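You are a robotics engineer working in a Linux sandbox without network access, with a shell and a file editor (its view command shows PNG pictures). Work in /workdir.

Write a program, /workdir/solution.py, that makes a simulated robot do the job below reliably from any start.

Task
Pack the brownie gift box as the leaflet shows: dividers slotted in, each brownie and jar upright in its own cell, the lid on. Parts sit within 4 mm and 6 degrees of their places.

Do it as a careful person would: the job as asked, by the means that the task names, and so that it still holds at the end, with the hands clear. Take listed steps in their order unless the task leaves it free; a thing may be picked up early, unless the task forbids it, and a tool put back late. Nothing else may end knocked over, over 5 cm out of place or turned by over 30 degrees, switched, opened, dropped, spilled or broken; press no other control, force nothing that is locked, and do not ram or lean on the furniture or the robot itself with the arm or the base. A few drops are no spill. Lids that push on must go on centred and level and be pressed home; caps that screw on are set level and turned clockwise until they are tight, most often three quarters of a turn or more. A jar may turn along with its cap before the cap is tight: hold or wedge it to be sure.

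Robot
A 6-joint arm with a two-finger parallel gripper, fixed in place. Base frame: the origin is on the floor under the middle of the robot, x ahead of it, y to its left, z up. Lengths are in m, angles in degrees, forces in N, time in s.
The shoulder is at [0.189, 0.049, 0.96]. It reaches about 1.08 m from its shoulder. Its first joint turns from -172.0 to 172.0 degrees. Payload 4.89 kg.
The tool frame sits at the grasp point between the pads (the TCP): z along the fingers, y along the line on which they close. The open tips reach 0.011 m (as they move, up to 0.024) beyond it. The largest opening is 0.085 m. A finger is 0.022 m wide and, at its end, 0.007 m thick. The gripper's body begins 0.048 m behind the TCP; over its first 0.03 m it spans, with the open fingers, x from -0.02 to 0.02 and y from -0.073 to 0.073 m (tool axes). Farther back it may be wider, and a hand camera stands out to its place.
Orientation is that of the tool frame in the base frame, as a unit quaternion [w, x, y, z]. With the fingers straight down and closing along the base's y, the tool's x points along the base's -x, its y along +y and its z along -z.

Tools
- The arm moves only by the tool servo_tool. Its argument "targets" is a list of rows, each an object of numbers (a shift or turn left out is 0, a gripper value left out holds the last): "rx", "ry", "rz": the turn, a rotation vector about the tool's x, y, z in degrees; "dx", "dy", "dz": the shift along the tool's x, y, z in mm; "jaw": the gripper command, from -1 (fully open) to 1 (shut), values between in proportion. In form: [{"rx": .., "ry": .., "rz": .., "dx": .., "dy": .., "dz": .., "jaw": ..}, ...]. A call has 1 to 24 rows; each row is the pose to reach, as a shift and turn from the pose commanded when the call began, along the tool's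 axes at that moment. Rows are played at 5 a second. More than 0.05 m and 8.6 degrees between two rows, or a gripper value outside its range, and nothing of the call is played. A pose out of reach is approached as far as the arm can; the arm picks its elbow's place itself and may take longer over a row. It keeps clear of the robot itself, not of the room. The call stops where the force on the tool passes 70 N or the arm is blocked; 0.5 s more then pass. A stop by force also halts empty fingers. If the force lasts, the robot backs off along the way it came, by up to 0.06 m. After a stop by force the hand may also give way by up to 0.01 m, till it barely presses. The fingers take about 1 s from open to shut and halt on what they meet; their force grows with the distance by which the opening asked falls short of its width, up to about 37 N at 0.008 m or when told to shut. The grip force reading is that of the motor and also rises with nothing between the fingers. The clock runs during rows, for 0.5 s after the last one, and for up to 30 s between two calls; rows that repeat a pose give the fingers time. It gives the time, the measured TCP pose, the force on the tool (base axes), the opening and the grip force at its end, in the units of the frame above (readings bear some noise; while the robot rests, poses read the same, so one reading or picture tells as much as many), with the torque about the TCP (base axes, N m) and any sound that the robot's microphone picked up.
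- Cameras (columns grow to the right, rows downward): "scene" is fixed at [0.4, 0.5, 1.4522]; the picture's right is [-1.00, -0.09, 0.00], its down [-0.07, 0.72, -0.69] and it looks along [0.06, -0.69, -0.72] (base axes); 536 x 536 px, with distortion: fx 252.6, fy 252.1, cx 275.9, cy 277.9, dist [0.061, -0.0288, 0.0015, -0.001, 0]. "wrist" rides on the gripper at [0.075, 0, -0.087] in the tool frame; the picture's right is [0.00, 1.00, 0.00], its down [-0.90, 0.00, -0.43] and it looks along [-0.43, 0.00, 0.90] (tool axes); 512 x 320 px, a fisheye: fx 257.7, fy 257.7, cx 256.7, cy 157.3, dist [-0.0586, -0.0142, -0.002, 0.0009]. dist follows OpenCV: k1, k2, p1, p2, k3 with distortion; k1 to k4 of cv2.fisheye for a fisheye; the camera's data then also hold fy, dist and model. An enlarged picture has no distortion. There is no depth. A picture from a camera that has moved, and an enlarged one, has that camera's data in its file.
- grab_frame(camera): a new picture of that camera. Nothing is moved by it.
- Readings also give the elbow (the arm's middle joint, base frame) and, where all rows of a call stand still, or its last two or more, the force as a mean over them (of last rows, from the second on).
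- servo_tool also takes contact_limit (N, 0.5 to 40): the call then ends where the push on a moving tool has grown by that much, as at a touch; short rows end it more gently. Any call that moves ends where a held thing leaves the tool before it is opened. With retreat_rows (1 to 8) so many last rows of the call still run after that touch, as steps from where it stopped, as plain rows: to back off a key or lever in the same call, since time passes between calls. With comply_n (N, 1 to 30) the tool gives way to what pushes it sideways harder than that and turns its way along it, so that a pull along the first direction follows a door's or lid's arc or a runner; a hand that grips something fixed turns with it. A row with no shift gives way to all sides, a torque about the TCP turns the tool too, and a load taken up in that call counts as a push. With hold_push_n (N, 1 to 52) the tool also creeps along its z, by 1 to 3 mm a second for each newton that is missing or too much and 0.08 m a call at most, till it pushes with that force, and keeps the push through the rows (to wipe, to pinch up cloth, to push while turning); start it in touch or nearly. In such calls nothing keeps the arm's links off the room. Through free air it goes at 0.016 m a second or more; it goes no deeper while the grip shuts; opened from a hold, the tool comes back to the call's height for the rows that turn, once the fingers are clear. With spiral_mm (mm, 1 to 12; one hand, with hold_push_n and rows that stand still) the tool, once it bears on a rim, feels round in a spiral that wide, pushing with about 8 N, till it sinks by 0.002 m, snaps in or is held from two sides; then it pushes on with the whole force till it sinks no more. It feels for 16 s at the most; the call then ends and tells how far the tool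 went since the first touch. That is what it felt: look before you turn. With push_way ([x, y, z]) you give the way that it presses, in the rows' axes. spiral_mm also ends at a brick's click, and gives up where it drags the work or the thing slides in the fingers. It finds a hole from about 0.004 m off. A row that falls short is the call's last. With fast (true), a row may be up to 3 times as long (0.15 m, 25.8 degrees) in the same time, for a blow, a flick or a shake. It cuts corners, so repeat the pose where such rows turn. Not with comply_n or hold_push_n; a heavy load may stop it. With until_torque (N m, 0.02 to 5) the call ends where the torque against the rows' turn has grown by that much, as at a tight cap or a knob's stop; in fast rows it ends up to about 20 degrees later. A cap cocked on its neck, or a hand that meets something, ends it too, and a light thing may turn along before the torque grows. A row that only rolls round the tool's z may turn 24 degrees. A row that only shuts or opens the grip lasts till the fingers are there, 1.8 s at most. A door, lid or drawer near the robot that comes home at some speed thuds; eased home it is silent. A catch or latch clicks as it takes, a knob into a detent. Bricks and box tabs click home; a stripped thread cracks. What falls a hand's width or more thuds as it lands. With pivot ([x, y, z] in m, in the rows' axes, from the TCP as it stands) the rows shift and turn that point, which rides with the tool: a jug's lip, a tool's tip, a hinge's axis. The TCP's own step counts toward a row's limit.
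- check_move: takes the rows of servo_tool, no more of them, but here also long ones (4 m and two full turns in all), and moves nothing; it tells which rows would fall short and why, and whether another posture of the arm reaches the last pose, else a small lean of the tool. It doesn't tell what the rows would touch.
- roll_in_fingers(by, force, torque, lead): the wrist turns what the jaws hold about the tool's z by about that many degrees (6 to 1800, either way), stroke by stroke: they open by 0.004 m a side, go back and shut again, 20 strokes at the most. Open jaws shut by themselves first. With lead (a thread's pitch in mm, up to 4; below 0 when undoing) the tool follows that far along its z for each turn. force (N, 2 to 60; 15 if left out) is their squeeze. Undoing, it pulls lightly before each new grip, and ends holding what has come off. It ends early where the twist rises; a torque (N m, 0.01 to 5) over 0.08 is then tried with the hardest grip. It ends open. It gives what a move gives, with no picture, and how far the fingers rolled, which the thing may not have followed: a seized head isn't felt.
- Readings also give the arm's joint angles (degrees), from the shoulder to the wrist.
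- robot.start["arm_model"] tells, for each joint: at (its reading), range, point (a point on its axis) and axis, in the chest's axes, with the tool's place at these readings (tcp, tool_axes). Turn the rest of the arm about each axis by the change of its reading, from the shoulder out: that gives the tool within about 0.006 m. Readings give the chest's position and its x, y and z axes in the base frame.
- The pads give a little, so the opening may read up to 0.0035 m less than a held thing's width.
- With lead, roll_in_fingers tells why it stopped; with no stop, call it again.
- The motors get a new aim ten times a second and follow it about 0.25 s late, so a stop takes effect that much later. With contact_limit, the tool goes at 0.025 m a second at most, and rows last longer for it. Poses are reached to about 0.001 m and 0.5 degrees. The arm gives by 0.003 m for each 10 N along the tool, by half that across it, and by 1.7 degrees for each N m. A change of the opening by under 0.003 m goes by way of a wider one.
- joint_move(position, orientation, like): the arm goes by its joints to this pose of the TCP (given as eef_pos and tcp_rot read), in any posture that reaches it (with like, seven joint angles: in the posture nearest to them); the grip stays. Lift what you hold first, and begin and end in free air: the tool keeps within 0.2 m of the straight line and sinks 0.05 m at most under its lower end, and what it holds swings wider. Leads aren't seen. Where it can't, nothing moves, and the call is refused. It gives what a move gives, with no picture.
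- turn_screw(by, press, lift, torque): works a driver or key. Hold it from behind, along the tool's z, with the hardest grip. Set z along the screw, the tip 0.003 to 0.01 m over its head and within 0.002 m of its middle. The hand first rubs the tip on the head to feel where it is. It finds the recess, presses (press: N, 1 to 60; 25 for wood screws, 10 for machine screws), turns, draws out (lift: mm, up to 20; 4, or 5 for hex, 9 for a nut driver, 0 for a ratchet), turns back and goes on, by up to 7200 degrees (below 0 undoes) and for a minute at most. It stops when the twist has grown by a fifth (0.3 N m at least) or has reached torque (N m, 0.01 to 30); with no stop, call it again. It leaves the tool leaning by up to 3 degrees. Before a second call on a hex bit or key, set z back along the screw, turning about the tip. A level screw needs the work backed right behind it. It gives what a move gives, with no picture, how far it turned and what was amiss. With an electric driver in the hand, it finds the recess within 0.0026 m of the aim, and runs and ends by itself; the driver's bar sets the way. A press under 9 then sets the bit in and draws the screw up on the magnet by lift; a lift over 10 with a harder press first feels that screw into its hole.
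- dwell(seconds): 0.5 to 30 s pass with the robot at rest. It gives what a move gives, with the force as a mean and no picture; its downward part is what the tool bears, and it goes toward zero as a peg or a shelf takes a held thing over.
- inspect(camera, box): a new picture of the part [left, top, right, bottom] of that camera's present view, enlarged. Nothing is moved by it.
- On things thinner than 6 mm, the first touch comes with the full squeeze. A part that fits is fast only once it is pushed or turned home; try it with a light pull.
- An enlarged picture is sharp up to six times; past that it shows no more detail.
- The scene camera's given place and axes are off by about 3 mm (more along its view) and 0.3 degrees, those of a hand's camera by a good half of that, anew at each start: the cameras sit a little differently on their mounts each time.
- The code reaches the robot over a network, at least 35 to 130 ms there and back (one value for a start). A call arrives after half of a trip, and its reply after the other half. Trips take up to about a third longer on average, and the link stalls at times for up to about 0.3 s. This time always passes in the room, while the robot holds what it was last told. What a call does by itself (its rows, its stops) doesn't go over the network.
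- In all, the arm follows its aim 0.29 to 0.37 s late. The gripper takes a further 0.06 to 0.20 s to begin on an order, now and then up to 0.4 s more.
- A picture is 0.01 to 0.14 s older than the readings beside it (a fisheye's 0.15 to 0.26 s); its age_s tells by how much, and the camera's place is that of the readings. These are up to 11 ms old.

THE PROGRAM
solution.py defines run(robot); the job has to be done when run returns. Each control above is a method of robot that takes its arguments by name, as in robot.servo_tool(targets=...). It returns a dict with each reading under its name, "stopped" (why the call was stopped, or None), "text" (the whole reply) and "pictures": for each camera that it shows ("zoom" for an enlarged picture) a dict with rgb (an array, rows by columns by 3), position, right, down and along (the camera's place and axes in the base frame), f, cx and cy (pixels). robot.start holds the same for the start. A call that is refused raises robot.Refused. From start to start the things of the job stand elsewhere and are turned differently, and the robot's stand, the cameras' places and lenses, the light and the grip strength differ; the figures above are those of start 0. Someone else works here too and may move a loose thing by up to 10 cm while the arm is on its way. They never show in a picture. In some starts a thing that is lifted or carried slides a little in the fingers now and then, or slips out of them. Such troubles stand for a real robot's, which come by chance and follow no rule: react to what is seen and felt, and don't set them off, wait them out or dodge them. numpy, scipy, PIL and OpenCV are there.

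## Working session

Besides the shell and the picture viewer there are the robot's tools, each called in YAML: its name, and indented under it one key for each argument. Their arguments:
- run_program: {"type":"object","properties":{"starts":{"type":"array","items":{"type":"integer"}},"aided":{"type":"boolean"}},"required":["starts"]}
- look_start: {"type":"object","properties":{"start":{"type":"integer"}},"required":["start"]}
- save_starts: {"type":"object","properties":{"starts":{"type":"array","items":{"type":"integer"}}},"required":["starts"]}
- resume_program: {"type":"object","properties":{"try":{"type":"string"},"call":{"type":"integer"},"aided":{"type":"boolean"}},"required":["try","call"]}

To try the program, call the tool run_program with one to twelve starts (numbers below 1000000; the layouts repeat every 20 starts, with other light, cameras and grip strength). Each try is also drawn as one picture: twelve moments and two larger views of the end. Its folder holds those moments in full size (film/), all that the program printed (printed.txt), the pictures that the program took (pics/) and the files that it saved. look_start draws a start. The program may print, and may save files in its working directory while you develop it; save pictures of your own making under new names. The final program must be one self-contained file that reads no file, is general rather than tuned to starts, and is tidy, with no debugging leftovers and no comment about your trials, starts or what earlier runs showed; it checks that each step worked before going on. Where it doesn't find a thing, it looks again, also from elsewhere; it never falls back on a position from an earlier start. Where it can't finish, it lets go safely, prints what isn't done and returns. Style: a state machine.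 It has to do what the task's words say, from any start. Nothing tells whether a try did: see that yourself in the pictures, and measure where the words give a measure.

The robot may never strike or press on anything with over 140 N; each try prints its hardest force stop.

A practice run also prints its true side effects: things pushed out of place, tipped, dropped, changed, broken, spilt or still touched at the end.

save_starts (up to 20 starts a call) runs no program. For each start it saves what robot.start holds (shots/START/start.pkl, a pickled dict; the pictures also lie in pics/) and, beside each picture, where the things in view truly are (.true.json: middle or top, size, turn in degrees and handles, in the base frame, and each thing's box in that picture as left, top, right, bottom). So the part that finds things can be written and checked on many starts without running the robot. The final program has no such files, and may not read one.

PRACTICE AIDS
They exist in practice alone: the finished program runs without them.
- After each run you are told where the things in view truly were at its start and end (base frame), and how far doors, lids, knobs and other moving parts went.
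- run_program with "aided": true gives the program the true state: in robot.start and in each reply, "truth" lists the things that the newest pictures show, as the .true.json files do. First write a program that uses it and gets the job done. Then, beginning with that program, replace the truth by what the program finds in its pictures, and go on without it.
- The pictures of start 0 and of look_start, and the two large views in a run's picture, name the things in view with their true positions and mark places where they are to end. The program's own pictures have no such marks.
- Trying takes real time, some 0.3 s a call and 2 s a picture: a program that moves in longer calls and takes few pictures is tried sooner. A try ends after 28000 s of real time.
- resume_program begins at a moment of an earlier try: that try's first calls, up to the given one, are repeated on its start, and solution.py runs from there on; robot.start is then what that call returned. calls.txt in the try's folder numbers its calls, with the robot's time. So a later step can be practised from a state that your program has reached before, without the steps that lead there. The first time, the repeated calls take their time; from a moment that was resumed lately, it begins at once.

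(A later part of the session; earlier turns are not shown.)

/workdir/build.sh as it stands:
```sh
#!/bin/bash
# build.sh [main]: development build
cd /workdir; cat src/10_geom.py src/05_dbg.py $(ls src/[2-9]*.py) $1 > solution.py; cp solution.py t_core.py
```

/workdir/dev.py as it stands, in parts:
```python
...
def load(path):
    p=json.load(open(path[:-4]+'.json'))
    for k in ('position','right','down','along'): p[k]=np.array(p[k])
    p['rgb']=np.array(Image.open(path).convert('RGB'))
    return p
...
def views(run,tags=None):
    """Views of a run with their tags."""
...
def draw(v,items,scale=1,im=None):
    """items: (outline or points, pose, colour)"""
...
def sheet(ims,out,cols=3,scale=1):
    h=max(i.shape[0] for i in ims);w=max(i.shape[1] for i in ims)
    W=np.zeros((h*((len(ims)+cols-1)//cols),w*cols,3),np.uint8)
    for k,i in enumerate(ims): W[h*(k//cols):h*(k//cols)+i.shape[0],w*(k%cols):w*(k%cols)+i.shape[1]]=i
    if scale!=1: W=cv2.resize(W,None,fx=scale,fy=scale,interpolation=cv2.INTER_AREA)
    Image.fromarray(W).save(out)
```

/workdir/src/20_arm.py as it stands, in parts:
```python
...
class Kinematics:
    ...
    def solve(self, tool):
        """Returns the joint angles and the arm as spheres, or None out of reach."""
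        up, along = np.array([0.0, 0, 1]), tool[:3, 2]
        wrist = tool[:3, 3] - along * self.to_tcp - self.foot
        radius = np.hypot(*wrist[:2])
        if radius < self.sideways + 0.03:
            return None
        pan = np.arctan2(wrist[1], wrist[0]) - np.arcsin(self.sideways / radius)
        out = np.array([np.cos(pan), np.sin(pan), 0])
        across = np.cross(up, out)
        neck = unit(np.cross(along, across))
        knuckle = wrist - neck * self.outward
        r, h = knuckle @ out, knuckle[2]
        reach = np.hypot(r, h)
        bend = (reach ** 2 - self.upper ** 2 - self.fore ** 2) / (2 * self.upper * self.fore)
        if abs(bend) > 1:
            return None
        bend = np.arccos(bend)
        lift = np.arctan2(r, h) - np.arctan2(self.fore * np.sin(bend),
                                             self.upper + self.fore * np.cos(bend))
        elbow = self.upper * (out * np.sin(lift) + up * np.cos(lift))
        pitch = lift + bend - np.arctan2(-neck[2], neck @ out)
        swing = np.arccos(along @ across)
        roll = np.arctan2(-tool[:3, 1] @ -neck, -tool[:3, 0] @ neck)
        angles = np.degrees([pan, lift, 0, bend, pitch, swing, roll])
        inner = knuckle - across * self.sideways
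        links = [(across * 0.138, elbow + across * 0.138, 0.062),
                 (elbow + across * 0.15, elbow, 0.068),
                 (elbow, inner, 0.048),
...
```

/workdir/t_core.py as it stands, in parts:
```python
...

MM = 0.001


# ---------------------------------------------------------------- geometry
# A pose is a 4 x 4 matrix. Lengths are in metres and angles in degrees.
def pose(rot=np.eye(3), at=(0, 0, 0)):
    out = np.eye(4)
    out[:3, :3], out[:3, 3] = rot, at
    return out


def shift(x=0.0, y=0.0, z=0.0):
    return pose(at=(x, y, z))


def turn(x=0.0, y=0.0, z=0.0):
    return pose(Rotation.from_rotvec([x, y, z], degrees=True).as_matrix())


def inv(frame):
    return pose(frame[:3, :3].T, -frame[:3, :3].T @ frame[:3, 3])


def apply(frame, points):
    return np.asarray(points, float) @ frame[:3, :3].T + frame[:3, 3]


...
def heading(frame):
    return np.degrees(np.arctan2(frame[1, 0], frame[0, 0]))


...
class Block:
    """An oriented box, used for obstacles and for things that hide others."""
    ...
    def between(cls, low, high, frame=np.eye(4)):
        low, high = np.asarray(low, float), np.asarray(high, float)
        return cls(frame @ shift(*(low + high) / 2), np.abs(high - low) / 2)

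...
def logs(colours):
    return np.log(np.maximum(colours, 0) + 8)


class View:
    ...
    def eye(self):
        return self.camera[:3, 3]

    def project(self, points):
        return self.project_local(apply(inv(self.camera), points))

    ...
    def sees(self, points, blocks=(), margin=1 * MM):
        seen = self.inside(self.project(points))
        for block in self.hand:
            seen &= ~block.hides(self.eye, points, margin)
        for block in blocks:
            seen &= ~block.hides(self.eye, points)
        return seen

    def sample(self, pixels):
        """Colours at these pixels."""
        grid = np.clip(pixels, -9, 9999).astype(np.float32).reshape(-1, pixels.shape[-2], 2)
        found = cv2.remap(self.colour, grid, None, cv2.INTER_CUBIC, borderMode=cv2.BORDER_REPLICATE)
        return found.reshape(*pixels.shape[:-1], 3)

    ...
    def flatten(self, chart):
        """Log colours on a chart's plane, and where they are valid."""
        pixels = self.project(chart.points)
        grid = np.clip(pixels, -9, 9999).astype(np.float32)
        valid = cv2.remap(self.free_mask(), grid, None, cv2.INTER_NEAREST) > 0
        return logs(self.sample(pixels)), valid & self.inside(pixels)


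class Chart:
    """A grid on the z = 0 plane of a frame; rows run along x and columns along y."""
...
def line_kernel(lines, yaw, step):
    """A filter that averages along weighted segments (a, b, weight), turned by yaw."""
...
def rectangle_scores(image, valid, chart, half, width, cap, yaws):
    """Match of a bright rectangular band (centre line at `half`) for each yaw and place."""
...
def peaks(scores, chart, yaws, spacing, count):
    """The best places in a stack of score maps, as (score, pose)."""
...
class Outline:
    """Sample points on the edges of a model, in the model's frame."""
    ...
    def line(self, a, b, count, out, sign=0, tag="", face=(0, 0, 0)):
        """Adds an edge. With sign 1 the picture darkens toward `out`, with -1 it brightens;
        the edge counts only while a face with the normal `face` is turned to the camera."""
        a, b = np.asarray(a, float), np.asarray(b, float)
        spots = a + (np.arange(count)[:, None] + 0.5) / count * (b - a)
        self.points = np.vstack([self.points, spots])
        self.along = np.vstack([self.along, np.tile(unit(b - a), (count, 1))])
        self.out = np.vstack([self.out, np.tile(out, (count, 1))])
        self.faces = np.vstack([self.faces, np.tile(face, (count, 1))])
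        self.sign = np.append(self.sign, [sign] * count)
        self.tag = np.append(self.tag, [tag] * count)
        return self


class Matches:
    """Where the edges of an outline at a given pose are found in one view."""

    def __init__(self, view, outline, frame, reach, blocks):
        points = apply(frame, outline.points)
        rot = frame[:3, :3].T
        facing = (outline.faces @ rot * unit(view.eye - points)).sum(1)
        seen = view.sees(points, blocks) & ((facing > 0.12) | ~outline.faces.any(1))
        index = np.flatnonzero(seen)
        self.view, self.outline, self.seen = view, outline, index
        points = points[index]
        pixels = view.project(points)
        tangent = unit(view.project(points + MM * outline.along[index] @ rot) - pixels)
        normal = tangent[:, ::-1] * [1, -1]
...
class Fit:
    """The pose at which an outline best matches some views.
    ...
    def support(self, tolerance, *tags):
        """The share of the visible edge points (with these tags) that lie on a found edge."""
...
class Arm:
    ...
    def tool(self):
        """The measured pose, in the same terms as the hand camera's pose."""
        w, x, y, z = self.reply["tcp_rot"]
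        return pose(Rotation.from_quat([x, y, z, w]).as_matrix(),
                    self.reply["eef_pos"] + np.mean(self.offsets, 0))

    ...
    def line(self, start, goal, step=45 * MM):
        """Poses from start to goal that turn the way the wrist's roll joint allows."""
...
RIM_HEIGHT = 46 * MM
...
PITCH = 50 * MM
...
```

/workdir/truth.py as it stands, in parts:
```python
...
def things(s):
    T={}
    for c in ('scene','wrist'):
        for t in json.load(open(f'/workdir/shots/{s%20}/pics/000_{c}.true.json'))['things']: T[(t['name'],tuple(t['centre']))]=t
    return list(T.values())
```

View /workdir/v/a.png

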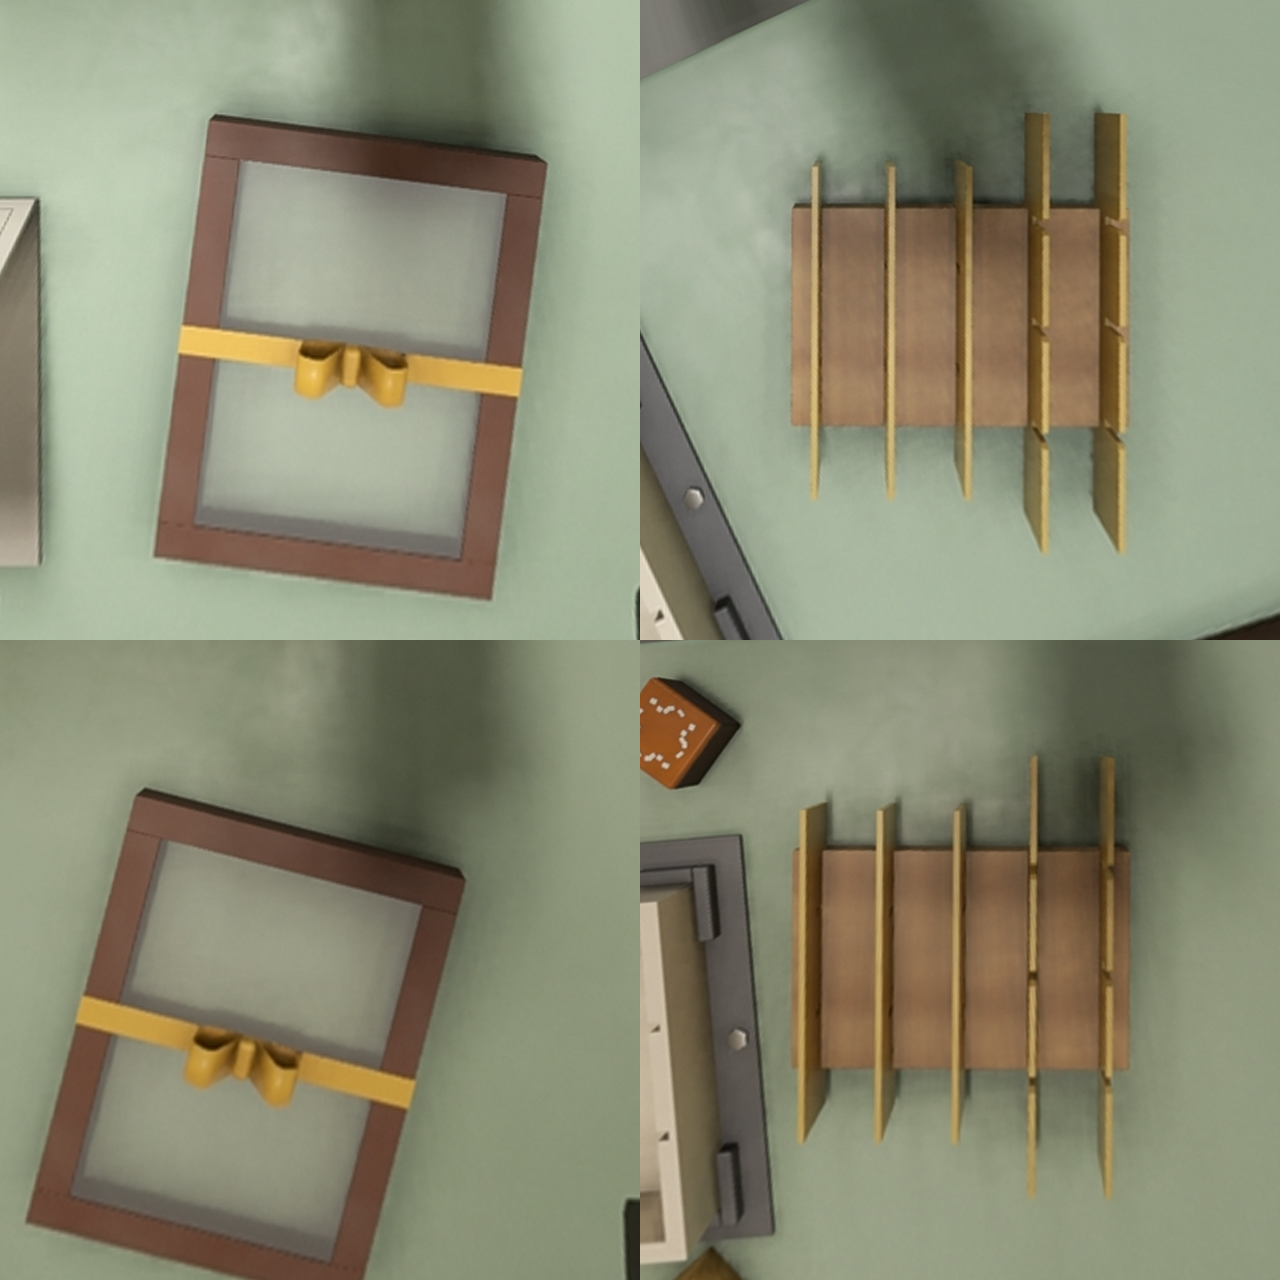

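```bash
cd /workdir; python3 - <<'E'
p='src/40_fit.py'; s=open(p).read()
s=s.replace('''        self.tag = np.append(self.tag, [tag] * count)
        return self
''','''        self.tag = np.append(self.tag, [tag] * count)
        return self

    def rectangle(self, half, z, count, sign=0, tag="", sides=False):
        """Adds a level rectangle; with `sides`, as the lower border of a solid's side faces."""
        for out, along in SIDES:
            middle, end = out * (*half, 0) + (0, 0, z), along * (np.array([*half, 0]) - 1.5 * MM)
            self.line(middle - end, middle + end, count, out - UP * sides, sign, tag, out * sides)
        return self

    def circle(self, radius, z, tag="", sides=False):
        for angle in range(0, 360, 15):
            out, along = turn(z=angle)[:3, :2].T
            spot = out * radius + UP * z
            self.line(spot - along * MM, spot + along * MM, 1, out - UP * sides, 0, tag, out * sides)
        return self
''')
open(p,'w').write(s)
p='src/10_geom.py'; s=open(p).read()
s=s.replace("MM = 0.001\n","""MM = 0.001
UP = np.array([0.0, 0, 1])
SIDES = [(side * np.eye(3)[axis], np.eye(3)[1 - axis]) for axis in (0, 1) for side in (1, -1)]
""")
open(p,'w').write(s)
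p='src/20_arm.py'; s=open(p).read()
s=s.replace("up, along = np.array([0.0, 0, 1]), tool[:3, 2]","along = tool[:3, 2]").replace("np.cross(up, out)","np.cross(UP, out)").replace("+ up * np.cos(lift)","+ UP * np.cos(lift)")
open(p,'w').write(s)
E
cat >> src/60_parts.py <<'E'
# A loose part's frame lies in the middle of its top face.
LEAFLET_WIDTH, LEAFLET_HEIGHT, LEAFLET_LEAN = 0.42, 0.30, 30
RACK_HALF, RACK_HEIGHT = np.array([55, 84]) * MM, 18 * MM
RACK_PLACES = [("long", 72 * MM), ("long", 36 * MM), ("short", 0), ("short", -36 * MM), ("short", -72 * MM)]
DIVIDER_LENGTH = {"long": 206 * MM, "short": 156 * MM}
DIVIDER_HEIGHT, DIVIDER_THICKNESS, DIVIDER_TOP = 35 * MM, 3 * MM, 40 * MM
LID_HALF, LID_BORDER, LID_HEIGHT = np.array([85.5, 110.5]) * MM, 19 * MM, 18 * MM
BROWNIE_WIDTH, BROWNIE_HEIGHT = 41 * MM, 30 * MM
JAR_WIDTH, JAR_HEIGHT = 39 * MM, 34 * MM
WHITE_OVER_TABLE = np.array([0.10, 0.08])
HUES = {"raspberry": 15, "toffee": -45, "jar": -76, "pistachio": -100}


def leaflet_outline():
    outline, half = Outline(), LEAFLET_WIDTH / 2
    slope = turn(y=LEAFLET_LEAN)[:3, 2]
    outline.line((0, -half, 0), (0, half, 0), 30, (-1, 0, 0))
    for side in (1, -1):
        foot = np.array([0, side * half, 0])
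        outline.line(foot, foot + slope * LEAFLET_HEIGHT / 2, 20, (0, side, 0))
    return outline


def divider_outline(kind):
    half, skin = DIVIDER_LENGTH[kind] / 2, DIVIDER_THICKNESS / 2
    outline = Outline()
    for side in (1, -1):
        for start in np.arange(-2, 2) * PITCH:
            a, b = np.clip([start + 7 * MM, start + PITCH - 7 * MM], 2 * MM - half, half - 2 * MM)
            outline.line((a, side * skin, 0), (b, side * skin, 0), 8, (0, side, 0), tag="top")
        outline.line((side * half, -skin / 2, 0), (side * half, skin / 2, 0), 3, (side, 0, 0), tag="end")
    return outline


def lid_outline():
    outline = Outline().rectangle(LID_HALF, 0, 20, tag="top").rectangle(LID_HALF - LID_BORDER, 0, 16, 1, "top")
    return outline.rectangle(LID_HALF, -LID_HEIGHT, 12, tag="foot", sides=True)


def sweet_outline(round_):
    if round_:
        return Outline().circle(JAR_WIDTH / 2, 0, "top").circle(JAR_WIDTH / 2, -JAR_HEIGHT, "foot", True)
    half = np.full(2, BROWNIE_WIDTH / 2)
    outline = Outline().rectangle(half, 0, 7, tag="top").rectangle(half, -BROWNIE_HEIGHT, 5, tag="foot", sides=True)
    for (out, along), side in itertools.product(SIDES, (1, -1)):
        corner = (out + side * along) * BROWNIE_WIDTH / 2
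        outline.line(corner - 5 * MM * UP, corner - 27 * MM * UP, 3, side * along, tag="foot", face=out)
    return outline


E
cat > src/65_find.py <<'E'
# ---------------------------------------------------------------- finding things

def tints(image):
    """Red and blue against green, from log colours: these do not change with shade."""
    return image[..., ::2] - image[..., 1:2]


def along_lines(image, lines, yaw, chart):
    return cv2.filter2D(image.astype(np.float32), -1, line_kernel(lines, yaw, chart.step),
                        borderType=cv2.BORDER_CONSTANT)


def find_white(view, table):
    """The tint that white has in this light, judged from the green table around the box."""
    image, valid = view.flatten(Chart(table, (-0.2, 0.2), (-0.45, 0.45), 4 * MM))
    found = tints(image)[valid]
    rank = np.argsort(found[:, 0])
    return np.median(found[rank[len(rank) // 10:len(rank) // 3]], 0) + WHITE_OVER_TABLE


def bare_table(views, chart, white):
    """1 where the chart shows the table's green, -1 where it shows something else."""
    total = 0
    for view in views:
        image, valid = view.flatten(chart)
        red = tints(cv2.blur(image, (3, 3)))[..., 0] - white[0]
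        total = total + np.clip(-1 - red / (WHITE_OVER_TABLE[0] / 2), -1, 1) * valid
    return np.clip(total, -1, 1)


def find_side_walls(views, table, white):
    """Blocks for whatever stands beyond the table's ends, as far as these are in view."""
    chart = Chart(table, (-0.18, 0.18), (-0.8, 0.8), 2 * MM)
    green = bare_table(views, chart, white)
    y = chart.local[0, :, 1][(green > 0).mean(0) > 0.15]
    return [Block.between((-0.2, end, -0.1), (1, end + side, 1), table)
            for end, side in ((y.min(), -1), (y.max(), 1))]


def find_leaflet(views, table, white):
    chart, yaws = Chart(table, (0.05, 0.5), (-0.6, 0.5), 4 * MM), np.arange(-30, 31, 2.0)
    green, half = bare_table(views, chart, white), LEAFLET_WIDTH / 2
    lines = [((x, -half), (x, half), weight) for x, weight in ((-0.01, 0.3), (0.01, -0.2), (0.04, -0.2))]
    lines += [((0, side * (half + gap)), (0.03, side * (half + gap)), weight)
              for side in (1, -1) for gap, weight in ((0.015, 0.075), (-0.01, -0.075))]
    score, place = peaks(np.array([along_lines(green, lines, yaw, chart) for yaw in yaws]), chart, yaws, 0.1, 1)[0]
    return Fit(views, leaflet_outline(), place, (15, 15, 0.1, 0.01, 0.01, 3), (8, 4, 2)).pose if score > 0.4 else None


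def find_rack(views, area, white, places):
    """The rack's frame (at the dividers' tops), given the places that still hold a divider."""
    chart, yaws = Chart(area @ shift(z=DIVIDER_TOP), (-0.3, 0.3), (-0.3, 0.3), 2 * MM), np.arange(-180, 180, 2.0)
    gold, count = 0, 0
    for view in views:
        image, valid = view.flatten(chart)
        gold = gold + np.clip((white[1] - tints(image)[..., 1]) / 0.5, 0, 1) * valid
        count = count + valid
    gold, lines = gold / np.maximum(count, 1), []
    for kind, y in places:
        half = DIVIDER_LENGTH[kind] / 2
        lines += [((-half, y), (half, y), 1)] + [((-half, y + gap), (half, y + gap), -0.3) for gap in (-0.018, 0.018)]
        for side, (gap, weight) in itertools.product((1, -1), ((-0.012, 0.2), (0.012, -0.2))):
            lines.append(((side * half, y), (side * (half + gap), y), weight))
    scores = np.array([along_lines(gold, lines, yaw, chart) for yaw in yaws]) / len(places)
    return peaks(scores, chart, yaws, 0.1, 1)[0]


def find_lid(views, area, white, blocks, span=0.3):
    chart, yaws = Chart(area, (-span, span), (-span, span), 3 * MM), np.arange(-90, 90, 3.0)
    scores = 0
    for view in views:
        image, valid = view.flatten(chart)
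        valid &= view.sees(chart.points, blocks)
        band = rectangle_scores(tints(image)[..., 0], valid, chart, LID_HALF - LID_BORDER / 2, LID_BORDER, 0.25, yaws)
        scores = np.maximum(scores, band)
    return peaks(scores, chart, yaws, 0.1, 1)[0]


def sweet_shapes(view, chart, blocks):
    """Places on the chart's plane that are bordered like a brownie or a jar: (score, pose, round)."""
    image, valid = view.flatten(chart)
    valid &= view.sees(chart.points, blocks)
    image = cv2.GaussianBlur(image, (0, 0), 0.8)
    slope_x, slope_y = np.gradient(image, axis=(0, 1))
    yaws, half, radius = np.arange(0, 90, 7.5), BROWNIE_WIDTH / 2, JAR_WIDTH / 2
    squares, circle = [], np.zeros((4, *valid.shape))
    for yaw in yaws:
        c, s = np.cos(np.radians(yaw)), np.sin(np.radians(yaw))
        first, second = (np.linalg.norm(slope_x * p + slope_y * q, axis=-1) for p, q in ((c, s), (-s, c)))
        square = 1
        for side in range(4):
            edge = np.tanh(np.maximum((first - second) * (-1) ** side, 0) / 0.08) * valid
            angle = yaw + 90 * side
            square = square * (0.03 + along_lines(edge, [((half, -0.017), (half, 0.017), 1)], angle, chart))
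            circle[side] += along_lines(edge, [((radius, -MM), (radius, MM), 1 / len(yaws))], angle, chart)
        squares.append(np.abs(square) ** 0.25)
    circles = np.abs((circle + 0.03).prod(0, keepdims=True)) ** 0.25
    return [(score, place, round_) for round_, scores in ((False, np.array(squares)), (True, circles))
            for score, place in peaks(scores, chart, yaws, 0.012, 30) if score > 0.45]


def top_colour(view, place, white):
    """The median tint of a sweet's top against white, and how strongly it is speckled."""
    grid = Chart(place, (-0.013, 0.0131), (-0.013, 0.0131), MM).points
    colours = logs(view.sample(view.project(grid))).reshape(-1, 3)
    low, middle = np.percentile(colours[:, 1], (5, 60))
    return np.median(tints(colours), 0) - white, middle - low
E
cat > t_f.py <<'E'
from t_core import *
import dev,truth,pickle,sys,time
ims=[]
for run,s in (('runs/008_start8',8),('runs/008_start1',1),('runs/008_start0',0),('runs/008_start13',13)):
    box,corr=pickle.load(open(run+'/box.pkl','rb')); table=box@shift(z=-RIM_HEIGHT)
    O=dev.views(run,['overview'])[0]; O.camera=O.given@corr
    V=dev.views(run,['survey'])
    t=time.time()
    white=find_white(O,table); print(run,white)
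    for vs in ([O],V): print(' walls',[round(apply(inv(table),b.frame[:3,3])[1]+k*.5,4) for b,k in zip(find_side_walls(vs,table,white),(1,-1))])
    for vs in ([O],V): L=find_leaflet(vs,table,white); print(' leaflet',np.round((inv(table)@L)[:3,3],4),heading(inv(table)@L))
    print(time.time()-t); t=time.time()
    sc,R=find_rack(V,table@shift(0,.28),white,RACK_PLACES); print(' rack',sc,R[:3,3],heading(R),time.time()-t,[(q['centre'],q['yaw']) for q in truth.things(s) if 'div' in q['name']][2]); t=time.time()
    sc,D=find_lid(V[4:],table@shift(.25,.3,LID_HEIGHT),white,[]); f=Fit(V[4:],lid_outline(),D,(5,5,2,.3,.3,3),(5,3,1.5)); print(' lid',sc,f.pose[:3,3],heading(f.pose),f.support(.7,'top'),time.time()-t)
    ims.append(dev.draw(V[4],[(lid_outline(),f.pose,(255,0,0)),(leaflet_outline(),L,(0,0,255))]))
    ims.append(dev.draw(V[5],[(divider_outline(k),R@shift(y=y),(255,0,0)) for k,y in RACK_PLACES]))
    ims.append(dev.draw(V[2],[(leaflet_outline(),L,(0,0,255))]))
dev.sheet(ims,'v/a.png',3,.8)
E
./build.sh; python3 t_f.py
```

```text
runs/008_start8 [ 0.03143654 -0.04484884]
 walls [np.float64(-0.46), np.float64(0.684)]
 walls [np.float64(-0.458), np.float64(0.594)]
 leaflet [ 0.2186 -0.012   0.    ] 0.21283784788604926
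 leaflet [ 0.2174 -0.0582 -0.    ] 0.28527717012921494
0.6355037689208984
 rack 0.7192606329917908 [0.62991665 0.14279964 0.78027482] -24.150181338094136 2.837282657623291 ([0.63, 0.145, 0.762], -25.0)
 lid 0.9352262020111084 [0.94960959 0.17477276 0.75824513] 82.61508050858697 0.8590909090909091 1.2721202373504639
runs/008_start1 [ 0.05599651 -0.07780783]
 walls [np.float64(-0.456), np.float64(0.682)]
 walls [np.float64(-0.458), np.float64(0.592)]
 leaflet [ 0.2301 -0.1499  0.    ] 5.4230963567792525
 leaflet [ 0.2302 -0.1509  0.    ] 5.704597641711699
0.5768206119537354
 rack 0.6318858861923218 [0.67564358 0.10016459 0.78000814] -6.216828729049791 2.810189962387085 ([0.676, 0.101, 0.762], -5.0)
 lid 0.9378675222396851 [1.02723644 0.12142589 0.75796679] 75.35427448829672 0.7944444444444444 1.2482035160064697
runs/008_start0 [ 0.03114591 -0.00282518]
 walls [np.float64(-0.458), np.float64(0.69)]
 walls [np.float64(-0.458), np.float64(0.594)]
 leaflet [ 0.2353 -0.0986 -0.    ] -3.7888781526185795
 leaflet [ 0.2346 -0.0941  0.    ] -3.930105680331533
0.4588327407836914
 rack 0.6568005084991455 [0.54582643 0.23099306 0.7790636 ] 17.98765570659598 2.7675414085388184 ([0.548, 0.231, 0.762], 18.0)
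 lid 0.9362906217575073 [0.89043101 0.27033054 0.75650245] 84.23378055264011 0.7848837209302325 1.2540559768676758
runs/008_start13 [ 0.02814875 -0.07663862]
 walls [np.float64(-0.454), np.float64(0.682)]
 walls [np.float64(-0.456), np.float64(0.592)]
 leaflet [ 0.252  -0.1483 -0.    ] -1.6327365637408573
 leaflet [ 0.2515 -0.143  -0.    ] -1.974361773598448
0.5873723030090332
 rack 0.6498873829841614 [0.51581072 0.15801663 0.77982153] -4.079054503823565 2.667475461959839 ([0.517, 0.159, 0.762], -4.0)
 lid 0.9388129711151123 [0.91128121 0.17582043 0.75882966] 49.320822097778375 0.8297872340425532 1.0504655838012695
```

View /workdir/v/a.png

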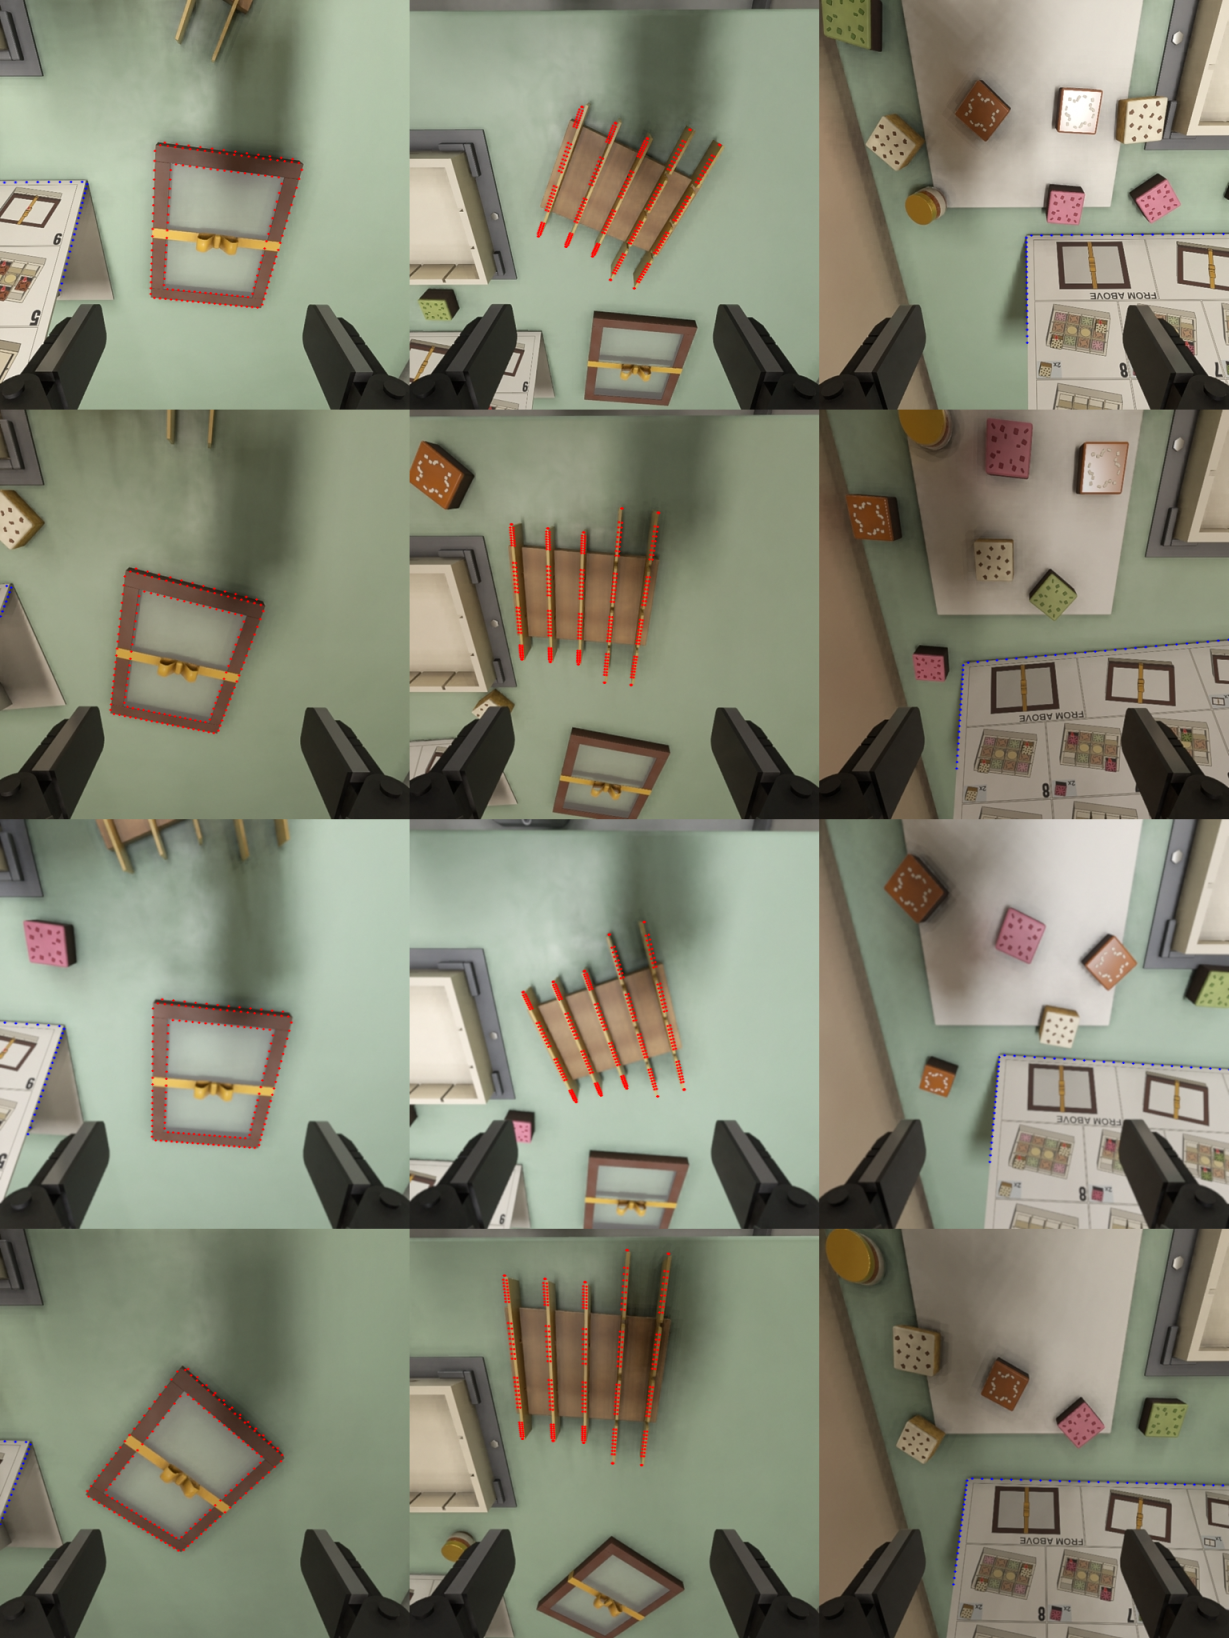

